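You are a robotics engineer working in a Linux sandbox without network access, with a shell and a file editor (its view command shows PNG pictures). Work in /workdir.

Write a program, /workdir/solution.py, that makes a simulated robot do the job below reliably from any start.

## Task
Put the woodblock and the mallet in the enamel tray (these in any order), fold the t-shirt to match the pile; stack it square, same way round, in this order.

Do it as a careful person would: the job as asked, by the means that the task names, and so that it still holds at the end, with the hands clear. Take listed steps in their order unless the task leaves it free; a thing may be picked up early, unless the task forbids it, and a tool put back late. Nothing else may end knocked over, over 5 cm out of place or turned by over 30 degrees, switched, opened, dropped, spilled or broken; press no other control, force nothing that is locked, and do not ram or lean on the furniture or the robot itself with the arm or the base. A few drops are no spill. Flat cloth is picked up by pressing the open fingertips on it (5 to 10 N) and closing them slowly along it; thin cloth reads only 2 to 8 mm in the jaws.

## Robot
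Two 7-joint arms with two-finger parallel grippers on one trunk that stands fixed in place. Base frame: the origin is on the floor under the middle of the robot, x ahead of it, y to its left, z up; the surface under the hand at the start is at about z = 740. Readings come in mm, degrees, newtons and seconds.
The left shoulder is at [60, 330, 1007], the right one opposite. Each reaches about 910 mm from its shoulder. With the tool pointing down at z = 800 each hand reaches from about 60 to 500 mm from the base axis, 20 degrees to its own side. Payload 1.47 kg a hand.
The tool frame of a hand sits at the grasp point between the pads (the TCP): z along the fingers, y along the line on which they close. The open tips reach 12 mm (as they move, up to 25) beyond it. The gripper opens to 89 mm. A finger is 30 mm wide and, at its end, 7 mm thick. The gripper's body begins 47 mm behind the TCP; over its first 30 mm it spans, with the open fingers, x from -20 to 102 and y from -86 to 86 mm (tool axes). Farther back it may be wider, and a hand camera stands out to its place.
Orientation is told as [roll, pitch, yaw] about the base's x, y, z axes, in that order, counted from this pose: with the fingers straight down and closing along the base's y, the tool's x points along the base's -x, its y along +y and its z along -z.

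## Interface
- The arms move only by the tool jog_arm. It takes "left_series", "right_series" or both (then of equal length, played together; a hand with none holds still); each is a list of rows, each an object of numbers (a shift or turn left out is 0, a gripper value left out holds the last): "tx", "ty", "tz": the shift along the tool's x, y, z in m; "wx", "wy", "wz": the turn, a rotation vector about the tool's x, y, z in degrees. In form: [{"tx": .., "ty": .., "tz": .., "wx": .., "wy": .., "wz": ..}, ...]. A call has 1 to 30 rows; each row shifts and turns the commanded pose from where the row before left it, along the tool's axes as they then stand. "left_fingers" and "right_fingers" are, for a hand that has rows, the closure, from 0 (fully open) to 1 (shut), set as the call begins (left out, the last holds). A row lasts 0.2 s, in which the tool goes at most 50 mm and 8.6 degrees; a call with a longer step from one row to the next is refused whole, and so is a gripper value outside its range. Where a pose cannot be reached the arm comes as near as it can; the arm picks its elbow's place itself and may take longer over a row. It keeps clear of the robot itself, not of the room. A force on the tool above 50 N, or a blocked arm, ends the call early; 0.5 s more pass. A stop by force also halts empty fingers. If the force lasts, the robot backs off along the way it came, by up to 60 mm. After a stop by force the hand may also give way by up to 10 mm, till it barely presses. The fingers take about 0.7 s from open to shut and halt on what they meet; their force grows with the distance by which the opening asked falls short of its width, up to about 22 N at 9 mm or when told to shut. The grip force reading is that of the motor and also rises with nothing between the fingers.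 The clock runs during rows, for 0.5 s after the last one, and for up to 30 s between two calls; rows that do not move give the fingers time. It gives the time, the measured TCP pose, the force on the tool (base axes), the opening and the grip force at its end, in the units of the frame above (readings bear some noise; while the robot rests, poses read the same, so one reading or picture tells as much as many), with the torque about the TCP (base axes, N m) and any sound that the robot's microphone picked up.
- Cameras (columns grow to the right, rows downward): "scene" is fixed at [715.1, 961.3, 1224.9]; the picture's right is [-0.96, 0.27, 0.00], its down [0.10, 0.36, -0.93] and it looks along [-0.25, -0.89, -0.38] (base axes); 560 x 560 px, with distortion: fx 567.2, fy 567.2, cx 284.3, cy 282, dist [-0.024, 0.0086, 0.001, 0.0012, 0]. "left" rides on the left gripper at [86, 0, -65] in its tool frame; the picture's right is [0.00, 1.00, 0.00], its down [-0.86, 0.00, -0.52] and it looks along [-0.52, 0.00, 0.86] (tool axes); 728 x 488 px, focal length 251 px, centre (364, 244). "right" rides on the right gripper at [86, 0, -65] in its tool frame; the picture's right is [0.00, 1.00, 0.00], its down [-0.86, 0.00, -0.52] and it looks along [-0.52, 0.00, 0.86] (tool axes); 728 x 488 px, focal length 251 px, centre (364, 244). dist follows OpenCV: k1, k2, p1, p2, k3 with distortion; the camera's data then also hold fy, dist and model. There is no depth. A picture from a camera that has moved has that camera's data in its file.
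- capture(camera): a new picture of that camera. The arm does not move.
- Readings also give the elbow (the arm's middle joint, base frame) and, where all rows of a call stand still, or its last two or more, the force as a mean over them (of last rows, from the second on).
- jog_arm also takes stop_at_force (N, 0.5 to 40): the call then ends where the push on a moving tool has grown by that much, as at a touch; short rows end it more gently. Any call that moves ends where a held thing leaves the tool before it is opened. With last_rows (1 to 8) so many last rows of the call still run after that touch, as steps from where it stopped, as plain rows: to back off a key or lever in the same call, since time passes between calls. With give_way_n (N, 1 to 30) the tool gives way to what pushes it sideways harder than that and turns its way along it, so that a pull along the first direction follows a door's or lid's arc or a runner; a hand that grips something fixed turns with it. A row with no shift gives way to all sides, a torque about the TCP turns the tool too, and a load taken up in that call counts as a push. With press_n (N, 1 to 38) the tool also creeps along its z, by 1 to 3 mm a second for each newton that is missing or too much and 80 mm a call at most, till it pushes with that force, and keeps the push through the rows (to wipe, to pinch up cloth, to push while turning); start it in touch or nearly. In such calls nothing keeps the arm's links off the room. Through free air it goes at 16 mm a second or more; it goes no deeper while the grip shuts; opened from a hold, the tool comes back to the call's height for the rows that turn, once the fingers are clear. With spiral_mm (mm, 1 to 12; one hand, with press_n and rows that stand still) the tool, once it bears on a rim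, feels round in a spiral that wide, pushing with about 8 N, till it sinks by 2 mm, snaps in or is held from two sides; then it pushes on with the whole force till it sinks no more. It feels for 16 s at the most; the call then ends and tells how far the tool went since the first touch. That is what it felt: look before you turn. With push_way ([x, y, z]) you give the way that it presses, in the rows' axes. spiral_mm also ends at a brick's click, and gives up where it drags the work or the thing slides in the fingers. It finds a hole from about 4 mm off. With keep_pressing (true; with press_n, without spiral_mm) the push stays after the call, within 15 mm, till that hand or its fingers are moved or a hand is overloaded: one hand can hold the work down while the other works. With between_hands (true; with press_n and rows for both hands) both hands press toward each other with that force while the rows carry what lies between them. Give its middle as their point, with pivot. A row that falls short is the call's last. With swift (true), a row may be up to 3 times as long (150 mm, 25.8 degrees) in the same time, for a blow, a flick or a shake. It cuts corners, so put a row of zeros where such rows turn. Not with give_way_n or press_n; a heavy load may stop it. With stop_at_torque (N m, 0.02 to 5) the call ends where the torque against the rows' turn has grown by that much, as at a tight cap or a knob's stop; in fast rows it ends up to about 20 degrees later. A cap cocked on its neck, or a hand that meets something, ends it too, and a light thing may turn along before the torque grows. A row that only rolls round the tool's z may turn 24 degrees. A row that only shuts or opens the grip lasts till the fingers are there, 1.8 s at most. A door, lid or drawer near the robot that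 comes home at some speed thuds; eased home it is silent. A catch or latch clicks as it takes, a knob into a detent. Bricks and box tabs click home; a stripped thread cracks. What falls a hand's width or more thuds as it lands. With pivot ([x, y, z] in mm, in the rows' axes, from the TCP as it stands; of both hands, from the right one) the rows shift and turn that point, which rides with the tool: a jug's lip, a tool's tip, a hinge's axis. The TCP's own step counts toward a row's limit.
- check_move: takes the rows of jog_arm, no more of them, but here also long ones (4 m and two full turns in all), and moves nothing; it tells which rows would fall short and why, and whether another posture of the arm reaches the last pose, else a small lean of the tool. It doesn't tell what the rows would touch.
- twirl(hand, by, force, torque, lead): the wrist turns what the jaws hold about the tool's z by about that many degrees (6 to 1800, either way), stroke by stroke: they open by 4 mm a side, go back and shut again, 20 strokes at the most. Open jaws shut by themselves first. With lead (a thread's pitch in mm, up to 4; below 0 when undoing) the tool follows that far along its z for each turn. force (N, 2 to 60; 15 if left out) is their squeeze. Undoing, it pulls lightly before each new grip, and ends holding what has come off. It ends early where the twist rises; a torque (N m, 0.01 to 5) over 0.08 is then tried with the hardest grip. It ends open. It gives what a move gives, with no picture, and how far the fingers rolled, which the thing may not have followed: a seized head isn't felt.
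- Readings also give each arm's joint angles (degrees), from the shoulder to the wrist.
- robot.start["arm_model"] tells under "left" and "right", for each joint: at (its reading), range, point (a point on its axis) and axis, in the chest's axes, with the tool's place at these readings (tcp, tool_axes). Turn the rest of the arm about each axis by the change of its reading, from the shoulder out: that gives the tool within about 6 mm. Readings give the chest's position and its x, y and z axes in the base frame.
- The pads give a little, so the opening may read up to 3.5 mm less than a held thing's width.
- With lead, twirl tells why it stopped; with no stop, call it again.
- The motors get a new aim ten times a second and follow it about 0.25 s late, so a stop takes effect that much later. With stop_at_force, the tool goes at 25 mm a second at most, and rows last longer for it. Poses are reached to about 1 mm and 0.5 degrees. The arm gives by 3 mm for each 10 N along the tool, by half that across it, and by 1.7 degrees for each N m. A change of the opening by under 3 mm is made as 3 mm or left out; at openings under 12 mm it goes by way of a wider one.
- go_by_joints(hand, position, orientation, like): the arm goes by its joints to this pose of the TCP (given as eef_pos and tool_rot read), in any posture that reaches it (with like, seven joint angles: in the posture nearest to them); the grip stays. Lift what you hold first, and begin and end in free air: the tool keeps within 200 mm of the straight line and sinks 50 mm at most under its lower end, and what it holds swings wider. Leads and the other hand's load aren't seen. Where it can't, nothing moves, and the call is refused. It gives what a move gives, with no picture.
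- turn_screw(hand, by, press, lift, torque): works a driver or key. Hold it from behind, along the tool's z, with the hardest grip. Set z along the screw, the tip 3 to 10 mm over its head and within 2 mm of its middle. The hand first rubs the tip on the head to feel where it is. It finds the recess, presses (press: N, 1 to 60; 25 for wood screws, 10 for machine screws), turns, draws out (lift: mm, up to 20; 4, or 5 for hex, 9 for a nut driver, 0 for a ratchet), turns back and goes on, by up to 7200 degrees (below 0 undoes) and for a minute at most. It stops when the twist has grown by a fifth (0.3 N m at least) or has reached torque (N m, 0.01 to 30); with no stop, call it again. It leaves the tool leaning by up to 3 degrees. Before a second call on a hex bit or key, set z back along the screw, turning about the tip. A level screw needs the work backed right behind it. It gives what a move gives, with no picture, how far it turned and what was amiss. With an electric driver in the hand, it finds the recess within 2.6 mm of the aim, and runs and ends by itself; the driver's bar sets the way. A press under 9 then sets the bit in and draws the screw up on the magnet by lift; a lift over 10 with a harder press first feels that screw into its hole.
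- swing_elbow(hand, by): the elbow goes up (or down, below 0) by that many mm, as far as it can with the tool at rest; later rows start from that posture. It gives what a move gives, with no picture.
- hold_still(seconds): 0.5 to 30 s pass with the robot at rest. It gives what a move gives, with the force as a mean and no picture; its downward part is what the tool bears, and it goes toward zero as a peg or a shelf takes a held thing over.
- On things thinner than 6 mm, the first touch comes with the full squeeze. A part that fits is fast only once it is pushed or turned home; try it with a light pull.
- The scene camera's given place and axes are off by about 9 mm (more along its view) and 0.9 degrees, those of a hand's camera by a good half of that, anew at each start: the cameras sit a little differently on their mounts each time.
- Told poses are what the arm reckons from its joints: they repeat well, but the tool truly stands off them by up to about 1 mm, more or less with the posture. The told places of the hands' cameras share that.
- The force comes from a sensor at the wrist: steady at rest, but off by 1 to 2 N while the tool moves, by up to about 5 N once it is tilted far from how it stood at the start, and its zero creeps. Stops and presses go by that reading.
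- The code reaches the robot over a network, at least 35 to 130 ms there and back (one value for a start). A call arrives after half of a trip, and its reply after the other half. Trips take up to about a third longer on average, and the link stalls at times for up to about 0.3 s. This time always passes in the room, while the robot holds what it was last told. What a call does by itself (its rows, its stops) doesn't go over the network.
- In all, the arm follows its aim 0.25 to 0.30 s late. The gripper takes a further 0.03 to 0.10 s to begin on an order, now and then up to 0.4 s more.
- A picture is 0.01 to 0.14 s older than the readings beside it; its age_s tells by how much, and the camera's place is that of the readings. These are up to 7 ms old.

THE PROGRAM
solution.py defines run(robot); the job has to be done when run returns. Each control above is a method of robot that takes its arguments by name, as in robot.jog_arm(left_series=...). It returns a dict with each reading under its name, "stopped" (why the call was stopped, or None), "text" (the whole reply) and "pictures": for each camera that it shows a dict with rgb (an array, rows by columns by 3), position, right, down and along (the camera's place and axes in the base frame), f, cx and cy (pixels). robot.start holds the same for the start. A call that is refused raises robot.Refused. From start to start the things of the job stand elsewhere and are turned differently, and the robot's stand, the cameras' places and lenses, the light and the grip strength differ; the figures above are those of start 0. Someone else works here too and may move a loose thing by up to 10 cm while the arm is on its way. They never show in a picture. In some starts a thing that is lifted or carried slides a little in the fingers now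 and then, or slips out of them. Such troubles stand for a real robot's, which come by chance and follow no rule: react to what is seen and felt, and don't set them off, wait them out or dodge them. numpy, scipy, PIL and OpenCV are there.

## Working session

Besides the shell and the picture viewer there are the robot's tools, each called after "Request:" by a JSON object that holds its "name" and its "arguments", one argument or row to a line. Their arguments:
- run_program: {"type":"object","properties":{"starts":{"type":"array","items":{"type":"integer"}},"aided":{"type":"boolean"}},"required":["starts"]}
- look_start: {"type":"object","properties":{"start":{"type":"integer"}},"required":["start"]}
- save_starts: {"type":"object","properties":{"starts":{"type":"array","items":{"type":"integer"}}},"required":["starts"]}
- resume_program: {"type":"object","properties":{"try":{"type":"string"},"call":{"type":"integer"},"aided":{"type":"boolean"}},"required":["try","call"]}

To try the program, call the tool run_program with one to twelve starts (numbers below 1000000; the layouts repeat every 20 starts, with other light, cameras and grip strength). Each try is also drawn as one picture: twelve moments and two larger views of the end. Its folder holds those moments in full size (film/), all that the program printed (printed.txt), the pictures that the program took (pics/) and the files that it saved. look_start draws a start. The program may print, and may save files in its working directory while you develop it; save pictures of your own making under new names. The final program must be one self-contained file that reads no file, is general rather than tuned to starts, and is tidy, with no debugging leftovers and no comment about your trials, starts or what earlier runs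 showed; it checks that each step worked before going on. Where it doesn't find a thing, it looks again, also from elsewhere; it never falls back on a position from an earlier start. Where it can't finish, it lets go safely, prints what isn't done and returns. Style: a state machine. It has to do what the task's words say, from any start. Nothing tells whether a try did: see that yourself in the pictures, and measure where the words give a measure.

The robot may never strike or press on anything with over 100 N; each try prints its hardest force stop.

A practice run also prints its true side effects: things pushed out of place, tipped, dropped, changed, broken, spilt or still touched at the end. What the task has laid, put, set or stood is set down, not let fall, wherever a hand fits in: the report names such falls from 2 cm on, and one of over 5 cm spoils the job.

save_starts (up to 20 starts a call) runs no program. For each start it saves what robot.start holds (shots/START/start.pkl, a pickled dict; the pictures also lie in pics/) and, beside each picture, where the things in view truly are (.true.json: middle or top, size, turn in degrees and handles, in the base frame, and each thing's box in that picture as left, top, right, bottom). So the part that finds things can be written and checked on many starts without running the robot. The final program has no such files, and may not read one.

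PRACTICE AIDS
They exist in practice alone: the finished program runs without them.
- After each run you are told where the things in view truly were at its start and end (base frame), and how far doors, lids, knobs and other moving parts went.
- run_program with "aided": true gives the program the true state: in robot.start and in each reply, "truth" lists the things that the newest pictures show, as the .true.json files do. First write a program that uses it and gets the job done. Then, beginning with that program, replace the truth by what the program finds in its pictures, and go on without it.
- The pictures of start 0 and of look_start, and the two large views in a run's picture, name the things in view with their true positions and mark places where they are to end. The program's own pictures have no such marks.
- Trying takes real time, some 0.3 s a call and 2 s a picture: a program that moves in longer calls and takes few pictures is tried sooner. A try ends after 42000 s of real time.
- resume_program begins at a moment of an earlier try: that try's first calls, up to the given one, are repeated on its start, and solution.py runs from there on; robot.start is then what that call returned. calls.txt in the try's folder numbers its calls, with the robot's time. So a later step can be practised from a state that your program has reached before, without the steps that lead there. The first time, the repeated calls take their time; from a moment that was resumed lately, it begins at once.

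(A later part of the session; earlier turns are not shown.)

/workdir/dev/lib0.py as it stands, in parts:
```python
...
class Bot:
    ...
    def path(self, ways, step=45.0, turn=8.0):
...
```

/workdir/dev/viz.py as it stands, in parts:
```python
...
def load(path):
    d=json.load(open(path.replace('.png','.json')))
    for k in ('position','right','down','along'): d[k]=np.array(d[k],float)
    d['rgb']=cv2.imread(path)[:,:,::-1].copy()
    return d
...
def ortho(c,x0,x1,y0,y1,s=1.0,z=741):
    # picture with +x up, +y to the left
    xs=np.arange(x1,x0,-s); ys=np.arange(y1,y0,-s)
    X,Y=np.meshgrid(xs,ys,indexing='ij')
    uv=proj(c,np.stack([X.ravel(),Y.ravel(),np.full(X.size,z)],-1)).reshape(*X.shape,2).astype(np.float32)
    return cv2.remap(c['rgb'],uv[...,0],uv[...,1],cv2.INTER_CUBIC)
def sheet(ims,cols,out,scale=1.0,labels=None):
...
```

```bash
cd /workdir && sed -n 276,286p dev/job.py; cat dev/mock2.py dev/viz.py; nproc; free -g
```

```text
        self.pinch({h: pose(frame.at(12, side * SIDE[h] * half), TABLE, yaws[h] + angle - 90) for h in HANDS}, V.get("hw", 45))
        away = (side < 0) != self.face_up
        start = (x + (60 if away else 380), y)
        turned = {h: yaws[h] + angle - 90 for h in HANDS}
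        self.carry(chain(self.pair(frame.at(140, 0), half, 960, turned, angle), self.pair(frame.at(200, 0), half, 1180, turned, angle),
                         self.pair(start, half, 1235, yaws)), "lift2")
        if V.get("taut"):
            half = self.stretch(lambda half: self.pair(start, half, 1235, yaws), half, half + 26, 1.4) - 2
        way = ((-30, 1205), (15, 1140), (395, 785), (435, 757)) if away else ((525, 1200), (480, 1140), (100, 785), (60, 757))
        self.carry(chain(*(self.pair((x + u, y), half, z, yaws) for u, z in way)), "lay2")
        self.release(HANDS, np.array([1.0 if away else -1.0, 0]), sweep=V.get("sweep", 30))
"""Scripted flat-world mock, only to catch Python errors and gross sign errors."""
import pickle, json, numpy as np, sys, cv2, os, time
from scipy.spatial.transform import Rotation as Rot
D=np.diag([-1.,1,-1])
def R2(a): a=np.radians(a); return np.array([[np.cos(a),-np.sin(a)],[np.sin(a),np.cos(a)]])
def rect(c,a,l,w): return np.array([[l,w],[l,-w],[-l,-w],[-l,w]])/2@R2(a).T+np.array(c[:2])
TAB=np.array([170,165,160.])
def col(r,b,l=1.0): return TAB*np.exp([r,0,b])*l
YEL=col(.27,-.75); PUR=col(.4,.2,.7)
FLAT=np.array([(0,157),(260,157),(250,215),(330,235),(385,150),(405,70),(425,57),(410,0)],float); FLAT=np.vstack([FLAT,FLAT[-2::-1]*(1,-1)])
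STRIP=np.array([(0,92),(395,92),(405,70),(425,57),(410,0)],float); STRIP=np.vstack([STRIP,STRIP[-2::-1]*(1,-1)])
class Mock:
    class Refused(Exception): pass
    def __init__(s,n):
        s.start=pickle.load(open(f'/workdir/shots/{n}/start.pkl','rb'))
        T={}
        for c in ('scene','right','left'):
            for t in json.load(open(f'/workdir/shots/{n}/pics/000_{c}.true.json'))['things']:
                if 'folded' in t['name'] and t['centre'][2]<760: continue
                T[t['name']]=t
        s.T=T; s.start['truth']=list(T.values())
        s.p={h:np.array(s.start[h+'_eef_pos']) for h in ('left','right')}
        s.R={h:Rot.from_euler('xyz',s.start[h+'_tool_rot'],degrees=True).as_matrix()@D for h in s.p}
        s.w={h:88.8 for h in s.p}; s.t=0; s.n=0; s.calls=0
        heap=np.array(T['yellow t-shirt']['centre'][:2]); s.edge=200+50*round((heap[0]-440)/50)
        s.tools={k:[np.array(T[k]['centre'][:2],float),T[k].get('yaw',0)] for k in ('woodblock','mallet')}
        s.shirt=[(rect(heap,10,160,300),YEL)]; s.held=None; s.err=np.array([4.,-3.])
        s.trace=[]
    def reply(s):
        r=dict(s.start); r['time']=s.t; r['stopped']=None; r['text']=''
        for h in s.p:
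            r[h+'_eef_pos']=s.p[h].tolist(); r[h+'_tool_rot']=Rot.from_matrix(s.R[h]@D).as_euler('xyz',degrees=True).tolist(); r[h+'_grip_width']=round(s.w[h],1)
            tip=s.p[h]+(25 if s.w[h]<70 else 12)*s.R[h][:,2]
            r[h+'_wrist_force']=[0,0,max(0,(744-tip[2])*1.2)]
        return r
    def jog_arm(s,**k):
        ns=set(); s.calls+=1
        for h in s.p:
            rows=k.get(h+'_series')
            if rows is None:
                assert h+'_fingers' not in k; continue
            ns.add(len(rows)); assert 1<=len(rows)<=30
            if h+'_fingers' in k:
                w=max(4,89*(1-k[h+'_fingers']))
                if h=='left':
                    if w<10 and s.p[h][2]<800 and not s.held:
                        for name,(c,a) in s.tools.items():
                            if np.linalg.norm(c-s.p[h][:2])<35:
                                yaw=np.degrees(np.arctan2(*s.R[h][1::-1,0])); s.held=(name,R2(-yaw)@(c-s.p[h][:2]),a-yaw)
                    if w>30: s.held=None
                    if s.held: w=19
                s.w[h]=w
            for r in rows:
                t=np.array([r.get(a,0) for a in ('tx','ty','tz')])*1000; w=np.array([r.get(a,0) for a in ('wx','wy','wz')])
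                assert np.linalg.norm(t)<=50 and np.linalg.norm(w)<=8.6,(t,w)
                s.p[h]=s.p[h]+s.R[h]@t; s.R[h]=s.R[h]@Rot.from_rotvec(w,degrees=True).as_matrix()
                s.trace.append((s.calls,h,s.p[h].copy(),s.R[h].copy()))
            if h=='left' and s.held:
                yaw=np.degrees(np.arctan2(*s.R[h][1::-1,0])); s.tools[s.held[0]]=[s.p[h][:2]+R2(yaw)@s.held[1],s.held[2]+yaw]
        assert len(ns)==1
        s.t+=0.2*ns.pop()+0.6
        return s.reply()
    def hold_still(s,seconds): s.t+=seconds; return s.reply()
    def swing_elbow(s,hand,by): return s.reply()
    def capture(s,camera):
        s.n+=1
        if camera=='scene': return {'truth':list(s.T.values()),'pictures':{camera:s.start['pictures'][camera]}}
        R=s.R[camera]; c=dict(position=s.p[camera]+R@(86,0,-65),right=R@(0,1,0),down=R@(-.857,0,-.515),along=R@(-.515,0,.857),f=251.,cx=364.,cy=244.)
        eye=c['position']+s.err[0]*c['right']+s.err[1]*c['down']
        im=np.zeros((488,728,3),np.uint8); im[:]=col(.26,-.23,.6)
        def poly(P,z,colour):
            Q=[];
            for a,b in zip(P,np.roll(P,-1,0)): Q+=[a+(b-a)*t for t in np.linspace(0,1,8,endpoint=False)]
            P=np.c_[Q,np.full(len(Q),z)]-eye; d=np.maximum(P@c['along'],20)
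            cv2.fillPoly(im,[np.round(16*np.c_[364+251*(P@c['right'])/d,244+251*(P@c['down'])/d]).astype(np.int32)],tuple(map(float,np.clip(colour,0,255))),cv2.LINE_AA,4)
        poly(rect((s.edge+330,50),0,660,1500),740,TAB)
        t=s.T['tray']; tc=t.get('centre',t.get('top')); ta=t.get('yaw',0)+(90 if t['size'][0]<t['size'][1] else 0)
        poly(rect(tc,ta,240,150),765,TAB*1.45); poly(rect(tc,ta,226,136),765,TAB*1.1)
        for P,k in s.shirt: poly(P,744,k)
        (b,a)=s.tools['woodblock']; poly(rect(b,a,80,54),760,col(.32,-.13))
        (b,a)=s.tools['mallet']; poly(rect(b,a,154,20),760,col(.41,-.5)); poly(rect(b+R2(a)@(52,0),a,50,50),760,col(.41,-.5))
        p=s.T['folded yellow t-shirt']; pa=(p['yaw']+45)%90-45
        poly(rect(p['centre'],pa,216,184),780,YEL); poly(rect(np.array(p['centre'][:2])+R2(pa)@(-50,0),pa,70,40),780,PUR)
        c['rgb']=im; s.lastim=im
        return {'truth':list(s.T.values()),'pictures':{camera:c}}
def test(n,override=None):
    G={}; exec(open('/workdir/solution.py').read(),G); G['log']=lambda *a: print(*a) if VERB or not str(a[0]).startswith('[') else None
    m=Mock(n); J=G['Job']; A=n not in (4,5,8,10,15,18)
    if override: G['VARIANTS'][n].update(override)
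    def put(P,o,a): return P@R2(a).T+o
    def after(name,fn):
        old=getattr(J,name)
        def new(self,*a,**k):
            r=old(self,*a,**k); fn(self); return r
        new.__name__=name; setattr(J,name,new)
    def s1(j): m.shirt=[(put(FLAT,(m.edge+450,j.lane),183),YEL)]+([(rect((m.edge+200,j.lane),0,90,40),PUR)] if A else [])
    def s2(j): m.fr=((m.edge+50,j.lane),2) if A else ((m.edge+450,j.lane),181); m.shirt=[(put(FLAT,*m.fr),YEL)]
    def s3(j): m.shirt=[(put(STRIP,*m.fr),YEL)]
    after('open_by_tips',s1); after('lay_by_hem',s2); after('fold_sides',s3)
    if not A:
        def s1b(j): m.shirt=[(put(FLAT*(0.85,1),(m.edge+450,j.lane),183),YEL)]
        after('open_by_tips',s1b)
    old=J.see_packet
    def sp(self,way,tag):
        m.shirt=[(rect(self.last_seen,np.degrees(np.arctan2(way[1],way[0])),220,184),YEL)]; return old(self,way,tag)
    J.see_packet=sp
    t=time.time(); G['run'](m); print('robot time',round(m.t),'calls',m.calls,'pics',m.n,'cpu',round(time.time()-t)); return m
VERB=False
if __name__=='__main__':
    os.chdir('/tmp'); VERB='-v' in sys.argv
    for n in sys.argv[1:]:
        if n!='-v': test(int(n))
import json, numpy as np, cv2
def load(path):
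    d=json.load(open(path.replace('.png','.json')))
    for k in ('position','right','down','along'): d[k]=np.array(d[k],float)
    d['rgb']=cv2.imread(path)[:,:,::-1].copy()
    return d
def proj(c,P):
    P=np.atleast_2d(np.asarray(P,float))-c['position']
    z=P@c['along']
    return np.stack([c['cx']+c['f']*(P@c['right'])/z,c['cy']+c['f']*(P@c['down'])/z],-1)
def ortho(c,x0,x1,y0,y1,s=1.0,z=741):
    # picture with +x up, +y to the left
    xs=np.arange(x1,x0,-s); ys=np.arange(y1,y0,-s)
    X,Y=np.meshgrid(xs,ys,indexing='ij')
    uv=proj(c,np.stack([X.ravel(),Y.ravel(),np.full(X.size,z)],-1)).reshape(*X.shape,2).astype(np.float32)
    return cv2.remap(c['rgb'],uv[...,0],uv[...,1],cv2.INTER_CUBIC)
def sheet(ims,cols,out,scale=1.0,labels=None):
    ims=[cv2.resize(i,None,fx=scale,fy=scale,interpolation=cv2.INTER_AREA) if scale!=1 else i.copy() for i in ims]
    h=max(i.shape[0] for i in ims); w=max(i.shape[1] for i in ims)
    rows=(len(ims)+cols-1)//cols
    M=np.zeros((h*rows,w*cols,3),np.uint8)
    for k,i in enumerate(ims):
        i=np.ascontiguousarray(i)
        if labels: cv2.putText(i,str(labels[k]),(3,14),0,0.45,(0,255,255),1)
        M[(k//cols)*h:(k//cols)*h+i.shape[0],(k%cols)*w:(k%cols)*w+i.shape[1]]=i
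    cv2.imwrite(out,M[:,:,::-1])
2
               total        used        free      shared  buff/cache   available
Mem:               3           0           3           0           0           3
Swap:              0           0           0
```

View /workdir/start0/pics/000_scene.png

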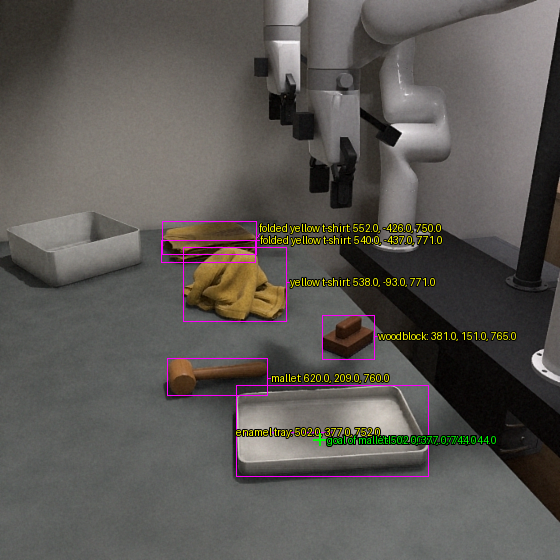

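```bash
cd /workdir && python3 dev/seq.py 005_start21 40 && cp /tmp/seq.png /tmp/s21.png && grep -v '^\[' runs/005_start21/dev.log | cut -c1-260 | tail -50
```

```text
33
   tray [472. 467.] 22 {'name': 'tray', 'top': [473.0, 467.0, 744.0], 'size': [144.0, 234.0], 'yaw': -68.0} {'woodblock': ([323.0, 261.0], np.False_), 'mallet': ([529.0, 253.0], np.False_)}
== <lambda>
   not found from 344.0 261.4000244140625
   tool woodblock [321. 260.] 28 [[318.0, 261.0, 765.0], -63.0]
   STOP left [418 482 764 202   0   0] [417 482 771 202   0   0] 
== clear_tools
   tray [471. 469.] 22 {'name': 'tray', 'top': [473.0, 467.0, 744.0], 'size': [144.0, 234.0], 'yaw': -68.0} {'woodblock': ([415.0, 484.0], np.True_), 'mallet': ([529.0, 254.0], np.False_)}
== <lambda>
   tool mallet [530. 250.] -151 [[529.0, 252.0, 760.0], 118.0]
   STOP left [463 431 741 202   0   0] [463 432 747 202   0   0] 
== clear_tools
   tray [471. 469.] 22 {'name': 'tray', 'top': [473.0, 467.0, 744.0], 'size': [144.0, 234.0], 'yaw': -68.0} {'woodblock': ([415.0, 485.0], np.True_), 'mallet': ([483.0, 439.0], np.True_)}
   truth pile own [[565, 14, 741], [493, 4, 741], [437, 108, 741], [542, -68, 741], [403, 31, 745]] top 849.0 open 0.21 c [488.0, 7.0, 771.0] {'corners': [[388.0, 53.0, 742.0], [558.0, -88.0, 747.0], [589.0, -42.0, 744.0], [437.0, 126.0, 750.0]]}
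   pile [ 437. -395.] -7 215x181 [[439.0, -394.0, 771.0], -97.0]
   lane 93 -37 93
== inspect
   truth inspect own [[565, 14, 741], [493, 4, 741], [437, 108, 741], [542, -68, 741], [403, 31, 745]] top 849.0 open 0.21 c [488.0, 7.0, 771.0] {'corners': [[388.0, 53.0, 742.0], [558.0, -88.0, 747.0], [589.0, -42.0, 744.0], [437.0, 126.0, 750.0]]}
   shirt area 29284 print 124 None
== open_by_tips
   tips [[436.0, 124.0], [558.0, -88.0]] [[436.0, 100.0], [546.0, -68.0]]
== inspect
   elbow left [-18.8, 230.2, 1276.1] [18.1, 316.0, 1300.9] 91.6 
   truth inspect own [[648, -96, 742], [650, 221, 749], [385, 289, 754], [374, -106, 767], [456, 55, 742]] top 781.0 open 0.7 c [455.0, 63.0, 747.0] {'corners': [[352.0, 284.0, 749.0], [340.0, -112.0, 756.0], [648.0, -96.0, 742.0], [650.0, 221.0, 749.0]]}
   shirt area 104396 print 3824 (array([650.,  65.]), -180, 312, 314)
== lay_by_hem
== inspect
   truth inspect own [[322, -52, 753], [325, 252, 750], [538, 283, 747], [588, -94, 741], [676, 128, 743]] top 775.0 open 0.84 c [479.0, 110.0, 746.0] {'corners': [[297.0, 263.0, 756.0], [294.0, -51.0, 750.0], [586.0, -115.0, 748.0], [599.0, 299.0, 748.0]]}
   shirt area 126972 print 0 (array([296., 102.]), 1, 316, 390)
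== fold_sides
   truth sleeve own [[323, -51, 753], [345, 242, 760], [539, 171, 762], [589, -94, 741], [675, 131, 742]] top 775.0 open 0.72 c [482.0, 97.0, 747.0] {'corners': [[295.0, -49.0, 751.0], [587.0, -115.0, 748.0], [681.0, 181.0, 742.0], [318.0, 260.0, 769.0]]}
   frame [305. 105.] 3.6 L 378 collar [683. 129.] edges [[161, -156], [132, -159], [111, -162], [106, -165], [101, -216], [100, -235], [103, -178], [88, -93]]
   truth sleeve own [[345, -36, 767], [345, 242, 759], [538, 174, 761], [571, 133, 749], [675, 129, 742]] top 778.0 open 0.56 c [481.0, 117.0, 749.0] {'corners': [[323.0, -50.0, 758.0], [657.0, 25.0, 751.0], [682.0, 180.0, 742.0], [317.0, 258.0, 769.0]]}
   frame [316. 107.] 3.3 L 368 collar [683. 128.] edges [[156, -151], [125, -114], [112, -107], [105, -102], [100, -102], [100, -103], [99, -102], [68, -66]]
   truth corner own [[342, -32, 764], [349, 150, 756], [536, 177, 760], [570, 134, 750], [675, 129, 742]] top 777.0 open 0.54 c [480.0, 117.0, 749.0] {'corners': [[304.0, 200.0, 755.0], [320.0, -44.0, 753.0], [657.0, 25.0, 751.0], [652.0, 210.0, 754.0]]}
   frame [312. 114.] 2.0 L 371 collar [683. 127.] edges [[97, -158], [105, -117], [109, -111], [108, -105], [100, -104], [98, -104], [98, -104], [77, -77]]
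   truth corner own [[332, 60, 754], [344, 146, 756], [536, 177, 761], [560, 129, 749], [675, 129, 742]] top 783.0 open 0.54 c [478.0, 116.0, 749.0] {'corners': [[300.0, 197.0, 755.0], [296.0, 11.0, 746.0], [657.0, 26.0, 752.0], [659.0, 204.0, 748.0]]}
   frame [298. 102.] 3.9 L 386 collar [683. 128.] edges [[100, -108], [111, -114], [112, -113], [113, -110], [107, -105], [102, -105], [103, -104], [93, -101]]
== fold_half
   elbow left [-126.9, 235.1, 1218.0] [-123.1, 334.0, 1242.1] 182.7 
   elbow right [-62.1, -248.0, 1265.9] [17.0, -351.1, 1301.2] 184.3 
   truth half own [[596, 76, 751], [544, 156, 758], [520, 174, 757], [549, 133, 747], [663, 137, 742]] top 793.0 open 0.32 c [535.0, 119.0, 754.0] {'corners': [[436.0, 217.0, 757.0], [469.0, 4.0, 765.0], [651.0, 33.0, 753.0], [644.0, 213.0, 748.0]]}
   packet [555. 116.] 6 236x224 fill 0.86
== stack
   elbow right [-121.0, -407.9, 1229.8] [-118.1, -333.0, 1245.9] 206.9 
   truth pile own [[596, 76, 751], [544, 156, 758], [520, 174, 757], [549, 133, 747], [663, 137, 742]] top 793.0 open 0.32 c [535.0, 119.0, 754.0] {'corners': [[436.0, 217.0, 757.0], [469.0, 4.0, 765.0], [651.0, 33.0, 753.0], [644.0, 213.0, 748.0]]}
   pile [ 437. -395.] -7 215x181 [[439.0, -394.0, 771.0], -97.0]
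   truth twist own [[521, 166, 750], [543, 77, 758], [560, 52, 758], [550, 99, 747], [441, 128, 748]] top 793.0 open 0.31 c [565.0, 107.0, 754.0] {'corners': [[431.0, 61.0, 748.0], [623.0, -19.0, 757.0], [667.0, 192.0, 766.0], [482.0, 223.0, 750.0]]}
   packet [553. 118.] 163 235x225 fill 0.83
   elbow left [-71.9, 581.0, 1096.9] [-55.1, 310.9, 1280.9] 256.7 
   truth end own [[423, -246, 743], [417, -252, 769], [399, -459, 784], [425, -375, 792], [505, -428, 799]] top 834.0 open 0.3 c [399.0, -360.0, 789.0] {'corners': [[368.0, -205.0, 741.0], [355.0, -474.0, 794.0], [505.0, -491.0, 803.0], [431.0, -212.0, 756.0]]
```

View /tmp/s21.png

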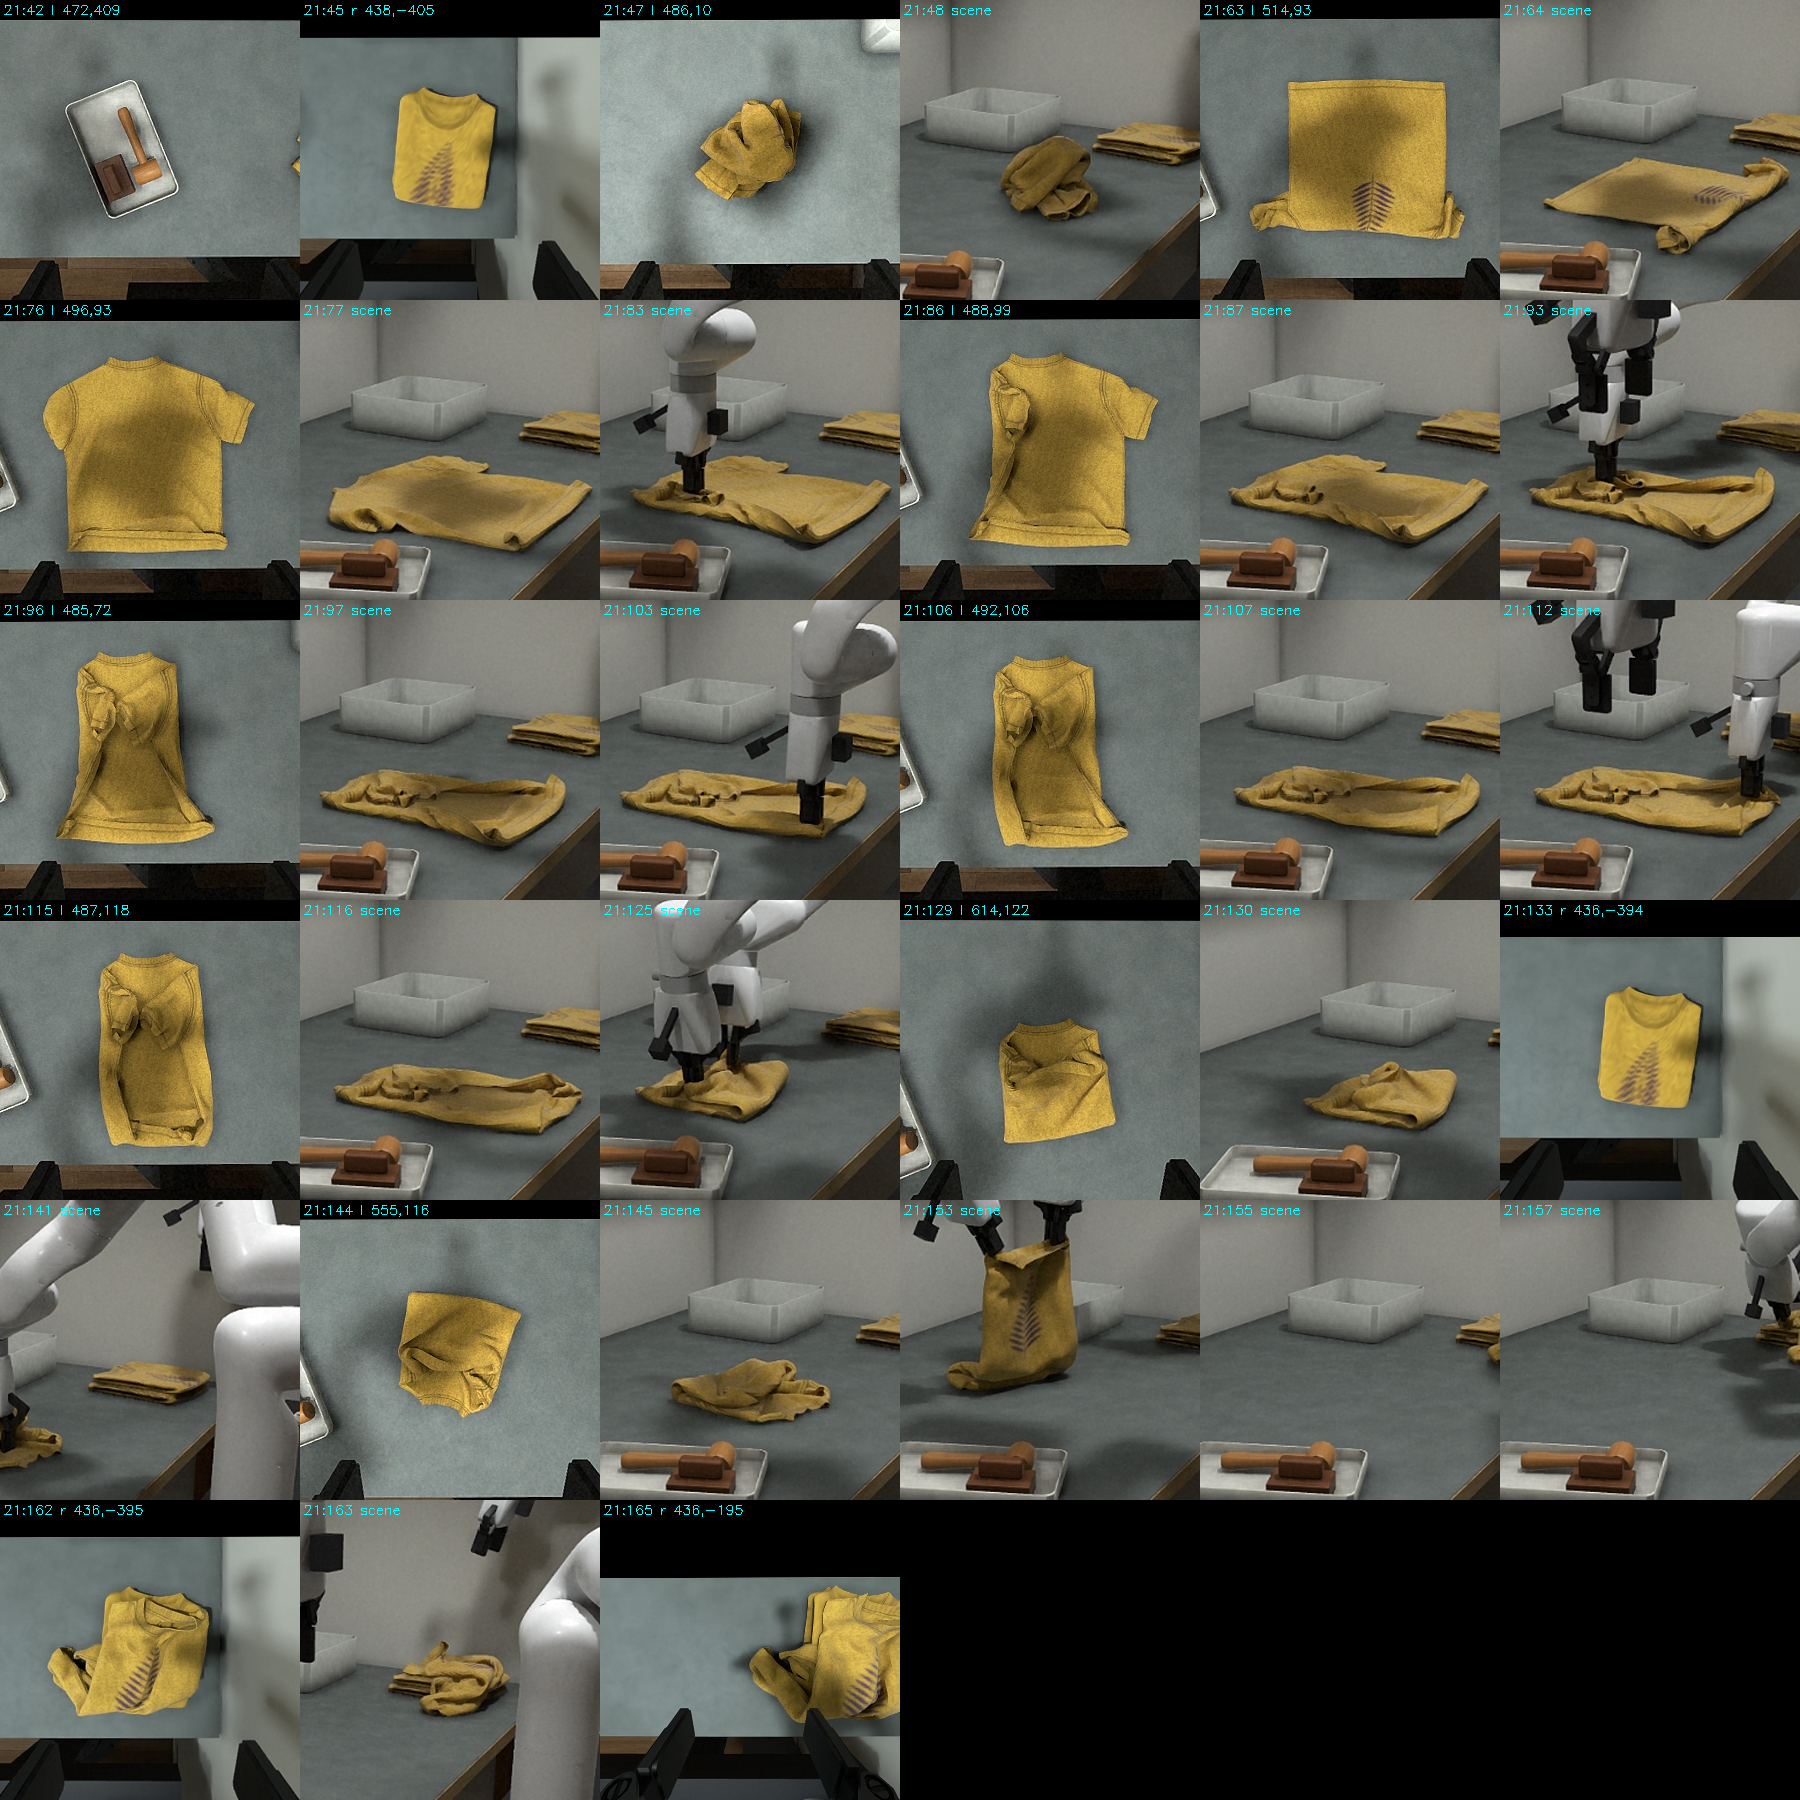

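```bash
cd /workdir && python3 - <<'E'
import json,pickle,numpy as np
for n in range(20):
    T={}
    for c in ('scene','right','left'):
        for t in json.load(open(f'shots/{n}/pics/000_{c}.true.json'))['things']:
            if 'folded' in t['name'] and t['centre'][2]<760: continue
            T[t['name']]=t
    if n==0: print(list(T)); 
    p=T['folded yellow t-shirt']; h=T['yellow t-shirt']
    print(n,'heap',h['centre'][:2],'pile',p['centre'][:2],round((p['yaw']+45)%90-45),'tray',T['tray']['top'][:2],{k:(v.get('centre',v.get('top')),v.get('size'),v.get('yaw')) for k,v in T.items() if 'tub' in k or 'bin' in k or 'box' in k})
s=pickle.load(open('shots/0/start.pkl','rb'))
print(s.keys()); print(s['arm_model']['left']); print(s['arm_model']['right']['range'])
E
grep -h -E "down|pinch|lift3|press|twisted" runs/005_start21/dev.log | tail -14 | cut -c1-200
```

```text
['woodblock', 'tray', 'mallet', 'yellow t-shirt', 'enamel tray', 'folded yellow t-shirt']
0 heap [538.0, -93.0] pile [540.0, -437.0] 9 tray [502.0, 377.0] {}
1 heap [488.0, 7.0] pile [439.0, -394.0] -7 tray [473.0, 467.0] {}
2 heap [488.0, -43.0] pile [428.0, -379.0] 11 tray [445.0, 386.0] {}
3 heap [488.0, 57.0] pile [463.0, -288.0] 10 tray [477.0, 525.0] {}
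4 heap [542.0, -67.0] pile [489.0, -463.0] -4 tray [479.0, 340.0] {}
5 heap [442.0, 33.0] pile [364.0, -358.0] 3 tray [365.0, 470.0] {'washing tub': ([674.0, -334.0, 782.0], [250.0, 230.0, 85.0], -93.0)}
6 heap [438.0, 57.0] pile [400.0, -361.0] -1 tray [376.0, 508.0] {}
7 heap [438.0, 7.0] pile [456.0, -321.0] 1 tray [425.0, 469.0] {'washing tub': ([741.0, -299.0, 782.0], [250.0, 230.0, 85.0], -94.0)}
8 heap [442.0, -67.0] pile [393.0, -419.0] 6 tray [420.0, 337.0] {'washing tub': ([722.0, -396.0, 782.0], [250.0, 230.0, 85.0], -70.0)}
9 heap [538.0, -43.0] pile [469.0, -435.0] 1 tray [482.0, 417.0] {}
10 heap [492.0, 83.0] pile [438.0, -318.0] 21 tray [415.0, 513.0] {}
11 heap [438.0, 57.0] pile [397.0, -268.0] -2 tray [458.0, 485.0] {'washing tub': ([706.0, -275.0, 782.0], [250.0, 230.0, 85.0], -100.0)}
12 heap [488.0, 57.0] pile [430.0, -260.0] 5 tray [443.0, 528.0] {}
13 heap [488.0, 7.0] pile [441.0, -363.0] -4 tray [473.0, 481.0] {}
[ 1455|155.9] pinch     l:[333,253,745,183,1,0] F[1,-2,10] w3.6 e[308,1304] r:[303,-358,1002,-180,0,0] F[0,0,0] w33.6 e[-322,1243]
[ 1564|166.8] down      l:[305,541,1000,180,0,0] F[1,-1,0] w88.8 e[317,1280] r:[342,-35,743,-178,0,0] F[-1,1,8] w30.4 e[-283,1282]
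[ 1606|168.6] pinch     l:[305,541,1000,180,0,0] F[0,0,0] w88.8 e[317,1280] r:[342,-35,744,-178,0,0] F[1,1,6] w2.8 e[-283,1282]
[ 1728|187.4] down      l:[307,161,748,274,1,-10] F[2,0,10] w36.8 e[314,1304] r:[313,36,745,-266,-1,10] F[0,-2,5] w36.0 e[-245,1280]
[ 1761|188.8] pinch     l:[307,161,749,274,1,-10] F[0,0,10] w3.6 e[314,1304] r:[313,37,746,-266,0,10] F[1,0,5] w7.6 e[-245,1280]
[ 2001|213.5] press     l:[555,114,737,96,0,0] F[0,0,1] w88.8 e[255,1233] r:[304,-357,1002,-180,0,0] F[0,0,0] w88.8 e[-328,1243]
[ 2020|214.2] press     l:[555,114,734,96,0,0] F[0,0,2] w88.8 e[254,1231] r:[304,-357,1002,-180,0,0] F[0,0,0] w88.8 e[-328,1243]
[ 2039|215.0] press     l:[555,114,733,96,-1,-1] F[0,0,5] w89.2 e[254,1231] r:[304,-357,1003,-180,0,0] F[0,0,0] w88.8 e[-328,1243]
[ 2059|215.8] press     l:[555,113,732,96,-1,-1] F[-1,0,6] w89.2 e[254,1230] r:[304,-357,1003,-180,0,0] F[0,0,0] w88.8 e[-328,1243]
[ 2215|221.1] twisted   l:[554,113,731,264,0,0] F[1,-1,4] w90.0 e[177,1217] r:[304,-357,1002,-180,0,0] F[0,0,0] w88.8 e[-328,1243]
[ 2290|234.0] down      l:[499,202,752,253,-9,-29] F[-1,-1,4] w44.8 e[238,1242] r:[459,76,744,-107,0,0] F[0,0,1] w44.8 e[-205,1218]
[ 2317|234.8] down      l:[499,202,752,253,-9,-29] F[-1,-2,4] w44.8 e[238,1242] r:[459,77,743,-107,0,0] F[0,-1,4] w44.8 e[-204,1217]
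[ 2375|236.4] pinch     l:[500,203,752,253,-9,-29] F[0,0,6] w4.3 e[238,1242] r:[461,77,744,-107,0,0] F[0,-1,6] w5.6 e[-204,1217]
[ 2458|239.1] lift3     l:[635,161,994,253,-9,-29] F[0,-1,-1] w4.3 e[257,1221] r:[595,35,994,-107,3,2] F[0,0,0] w5.2 e[-230,1223]Traceback (most recent call last):
  File "<stdin>", line 9, in <module>
KeyError: 'folded yellow t-shirt'
```

```bash
cd /workdir && python3 - <<'E'
import sys; sys.path.insert(0,'dev')
from viz import *
import glob
ims=[];labs=[]
for r in (21,23,24,25,29,28,27,30,26,31,32,20):
    fs=sorted(glob.glob(f'runs/005_start{r}/pics/*_right.png'))
    c=load(fs[2] if len(fs)>2 else fs[-1])
    im=ortho(c,150,1000,-700,100,2.2,800); ims.append(np.clip(im*(200/np.percentile(im,99)),0,255).astype(np.uint8)); labs.append(r)
sheet(ims,4,'/tmp/a.png',labels=labs)
E
```

```text
(no output)
```

View /tmp/a.png

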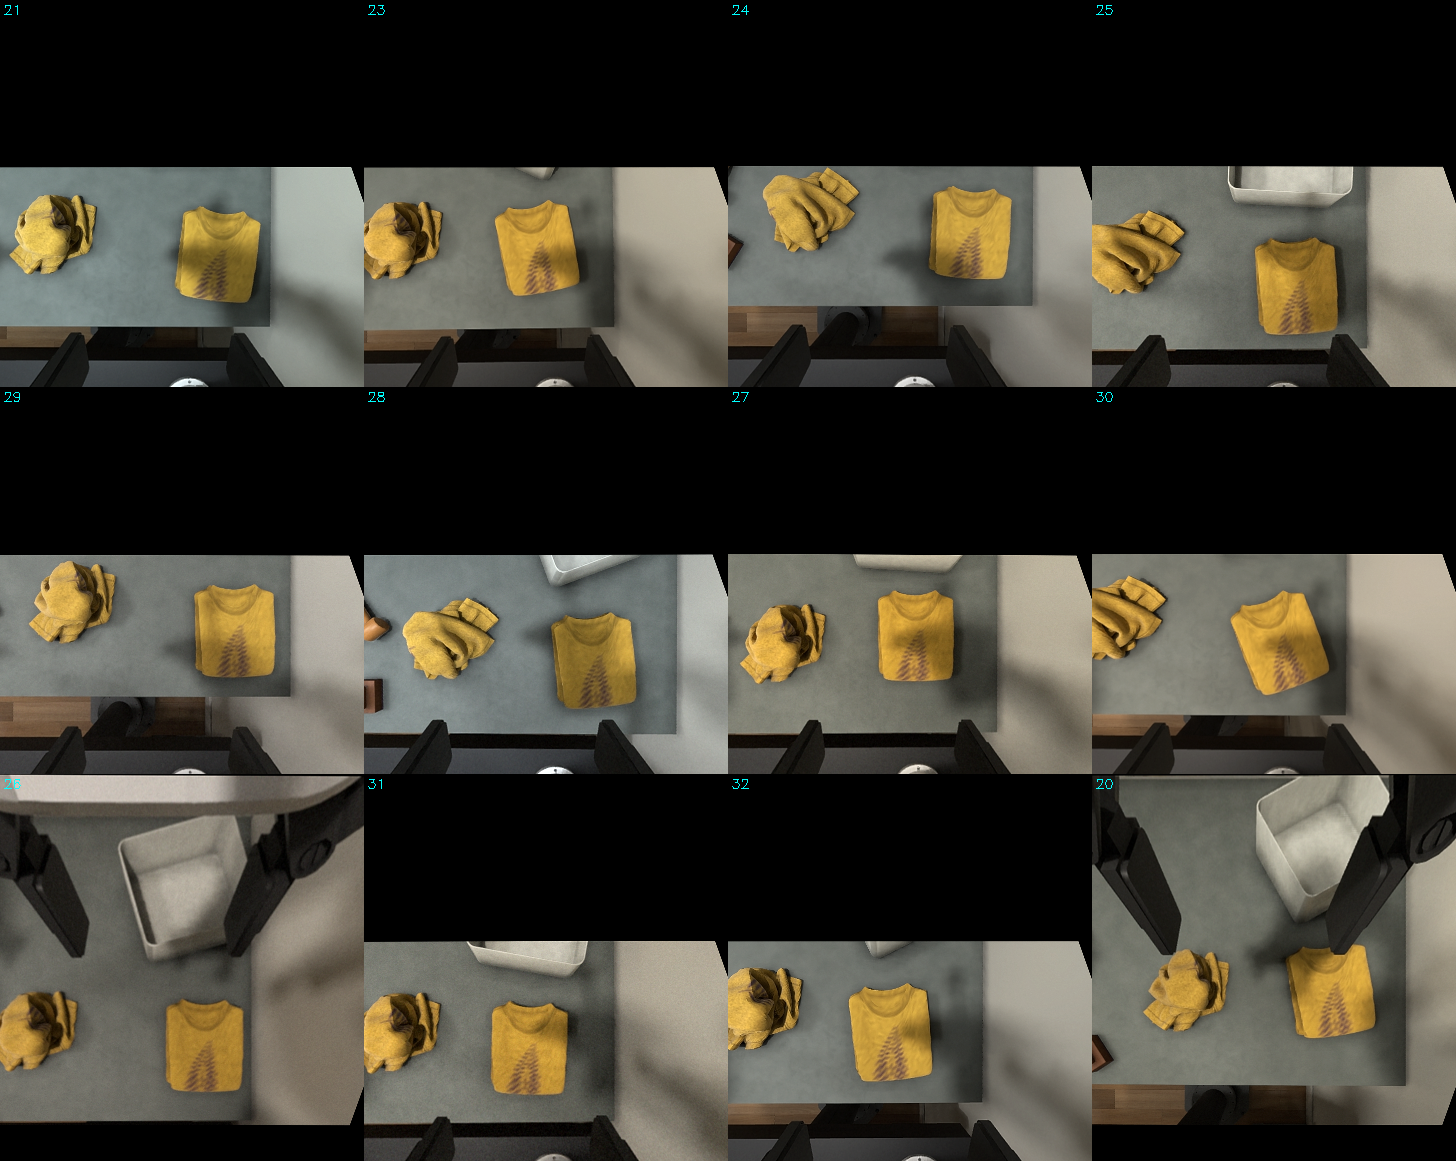

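```bash
cd /workdir && python3 - <<'E'
import pickle,numpy as np
s=pickle.load(open('shots/0/start.pkl','rb'))
print(list(s.keys())); print(s['arm_model']['left']); print(s['arm_model']['right']['range'])
for n in range(0,20,3):
    t=pickle.load(open(f'shots/{n}/start.pkl','rb')); print(t['chest position'],t['chest axes'],t['left_eef_pos'],t['right_eef_pos'],t['left_tool_rot'],t['right_joint angles'])
E
cat runs/006_start26/dev.log | cut -c1-330 | head -30
```

```text
['stopped', 'text', 'time', 'left_eef_pos', 'left_tool_rot', 'left_wrist_force', 'left_moment', 'left_grip_width', 'left_grip_force', 'left_joint angles', 'left_elbow', 'right_eef_pos', 'right_tool_rot', 'right_wrist_force', 'right_moment', 'right_grip_width', 'right_grip_force', 'right_joint angles', 'right_elbow', 'chest position', 'chest axes', 'pictures', 'arm_model']
{'at': [39.34, -14.67, -14.2, 122.43, -3.76, 71.81, -153.16], 'range': [[-175.0, 175.0], [-116.0, 118.0], [-175.0, 175.0], [-3.0, 181.0], [-175.0, 175.0], [-95.0, 178.0], [-175.0, 175.0]], 'point': [[60.0, 330.0, 0.0], [60.0, 330.0, 0.0], [2.6, 377.1, 283.4], [48.8, 355.8, 296.3], [363.2, 202.9, 263.1], [363.2, 202.9, 263.1], [431.2, 168.7, 166.2]], 'axis': [[0.0, 0.0, -1.0], [0.634, 0.7733, 0.0], [0.1959, -0.1606, -0.9674], [0.4311, 0.9002, -0.0621], [-0.8485, 0.4278, 0.3115], [0.4503, 0.8929, 0.0002], [-0.0008, 0.0001, 1.0]], 'slides': [False, False, False, False, False, False, False], 'tcp': [431.3, 168.7, 16.4], 'tool_axes': [[-1.0, -0.0013, -0.0007], [-0.0013, 1.0, -0.0001], [0.0008, -0.0001, -1.0]]}
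[[-175.0, 175.0], [-116.0, 118.0], [-175.0, 175.0], [-3.0, 181.0], [-175.0, 175.0], [-95.0, 178.0], [-175.0, 175.0]]
[0.1, 0.2, 1007.1] [[1.0, 0.0004, 0.0], [-0.0004, 1.0, 0.0], [0.0, 0.0, 1.0]] [431.2, 169.0, 1023.4] [395.6, -240.0, 1090.4] [0.0, 0.0, 0.1] [76.6, -39.0, -42.2, 119.5, -25.0, 91.2, -139.2]
[0.0, 0.0, 1007.1] [[1.0, 0.0, 0.0], [0.0, 1.0, 0.0], [0.0, 0.0, 1.0]] [384.0, 258.1, 1072.5] [385.0, -72.7, 1078.9] [0.0, 0.0, -0.1] [39.4, -12.4, -0.9, 111.7, -0.2, 80.7, -141.3]
[0.1, 0.1, 1006.9] [[1.0, 0.0004, 0.0], [-0.0004, 1.0, 0.0], [0.0, 0.0, 1.0]] [406.1, 221.5, 1078.7] [385.3, -74.0, 1088.3] [0.0, -0.1, 0.0] [40.8, -12.5, -2.3, 110.2, -0.6, 82.3, -141.3]
[-0.0, -0.1, 1007.0] [[1.0, 0.0, 0.0], [0.0, 1.0, 0.0], [0.0, 0.0, 1.0]] [418.4, 198.3, 1085.6] [442.8, -133.8, 1009.1] [0.0, 0.0, 0.1] [58.8, -10.3, -29.5, 119.6, -5.4, 69.5, -148.4]
[-0.1, 0.0, 1007.1] [[1.0, 0.0, 0.0], [0.0, 1.0, 0.0], [0.0, 0.0, 1.0]] [395.3, 240.1, 1076.8] [388.3, -51.7, 1089.3] [0.0, 0.0, -0.1] [36.7, -9.3, 3.3, 106.8, 0.6, 82.5, -140.1]
[0.0, 0.1, 1007.0] [[1.0, 0.0004, 0.0], [-0.0004, 1.0, 0.0], [0.0, 0.0, 1.0]] [348.4, 179.0, 1109.2] [375.6, -110.2, 1067.0] [0.0, 0.0, 0.0] [56.5, -19.4, -18.1, 119.0, -6.0, 79.6, -139.6]
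[0.1, 0.1, 1007.1] [[1.0, 0.0, 0.0], [0.0, 1.0, 0.0], [0.0, 0.0, 1.0]] [423.4, 290.0, 1045.1] [446.9, -119.8, 1021.0] [0.0, 0.0, 0.0] [37.0, -7.3, -8.0, 116.0, -1.1, 71.2, -150.6]
survey 2.5 STOP: None [([63, 16, -58, 88, 15, 101, -175], [147, 256, 1282]), ([37, 8, -30, 91, 6, 99, -174], [145, -300, 1291])]
   STOP left [ 374  200 1039  180   17    0] [ 430  201 1040   90    0    0] 
   STOP right [ 374 -250 1039 -180   17    0] [ 429 -249 1038  -90    0    0] 
survey 7.0 STOP: stopped in row 14 (right hand): the arm was blocked (forearm on something outside); the commanded pose is now the measured one [([65, -23, -38, 118, -14, 80, -58], [57, 412, 1293]), ([28, -20, -13, 120, -4, 80, -74], [21, -365, 1300])]
time: 7.0
left_eef_pos: [429.9, 200.8, 1064.5]
left_tool_rot: [-0.3, 0.2, 89.5]
left_wrist_force: [-0.2, -0.4, -0.1]
left_moment: [0.06, -0.03, 0.0]
left_grip_width: 88.8
left_grip_force: 0.1
left_joint angles: [65.2, -22.9, -37.7, 118.2, -13.9, 80.2, -58.4]
left_elbow: [57.1, 412.0, 1293.0]
right_eef_pos: [429.6, -248.7, 1063.2]
right_tool_rot: [-0.5, -0.1, -89.6]
right_wrist_force: [0.1, -0.2, 0.0]
right_moment: [0.01, 0.0, 0.0]
right_grip_width: 88.8
right_grip_force: 0.0
right_joint angles: [28.4, -19.8, -13.4, 120.3, -4.5, 79.5, -73.7]
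right_elbow: [21.0, -365.2, 1300.1]
left joints allow a turn about the tool's z of: [160.0, -250.0]
right joints allow a turn about the tool's z of: [260.0, -110.0]
the right forearm leant on something, up to 19 N
chest position: [0.1, -0.0, 1007.1]
chest axes: [[1.0, 0.0, 0.0], [0.0, 1.0, 0.0001], [0.0, -0.0001, 1.0]]
stops so far: 1
stopped in row 14 (right hand): the arm was blocked (forearm on something outside); the commanded pose is now the measured one
joints right [390, -400, 1000, -180, 0, 0] got [389.3, -400.1, 1000.5, -180.3, -0.2, -0.1] dt 2.4 like [-12, 10, 0, 110, 0, 80, -12] q [-12, -28, 0, 133, 0, 74, -11] [-27, -313, 1291] None
joints left [379, 60, 1089, 180, 17, 0] got [378.9, 59.6, 1088.5, 180.0, 16.8, -0.1] dt 3.8 like [41, 10, 0, 110, 0, 80, 41] q [51, -22, -3, 119, -14, 72, 51] [23, 380, 1298] None
```

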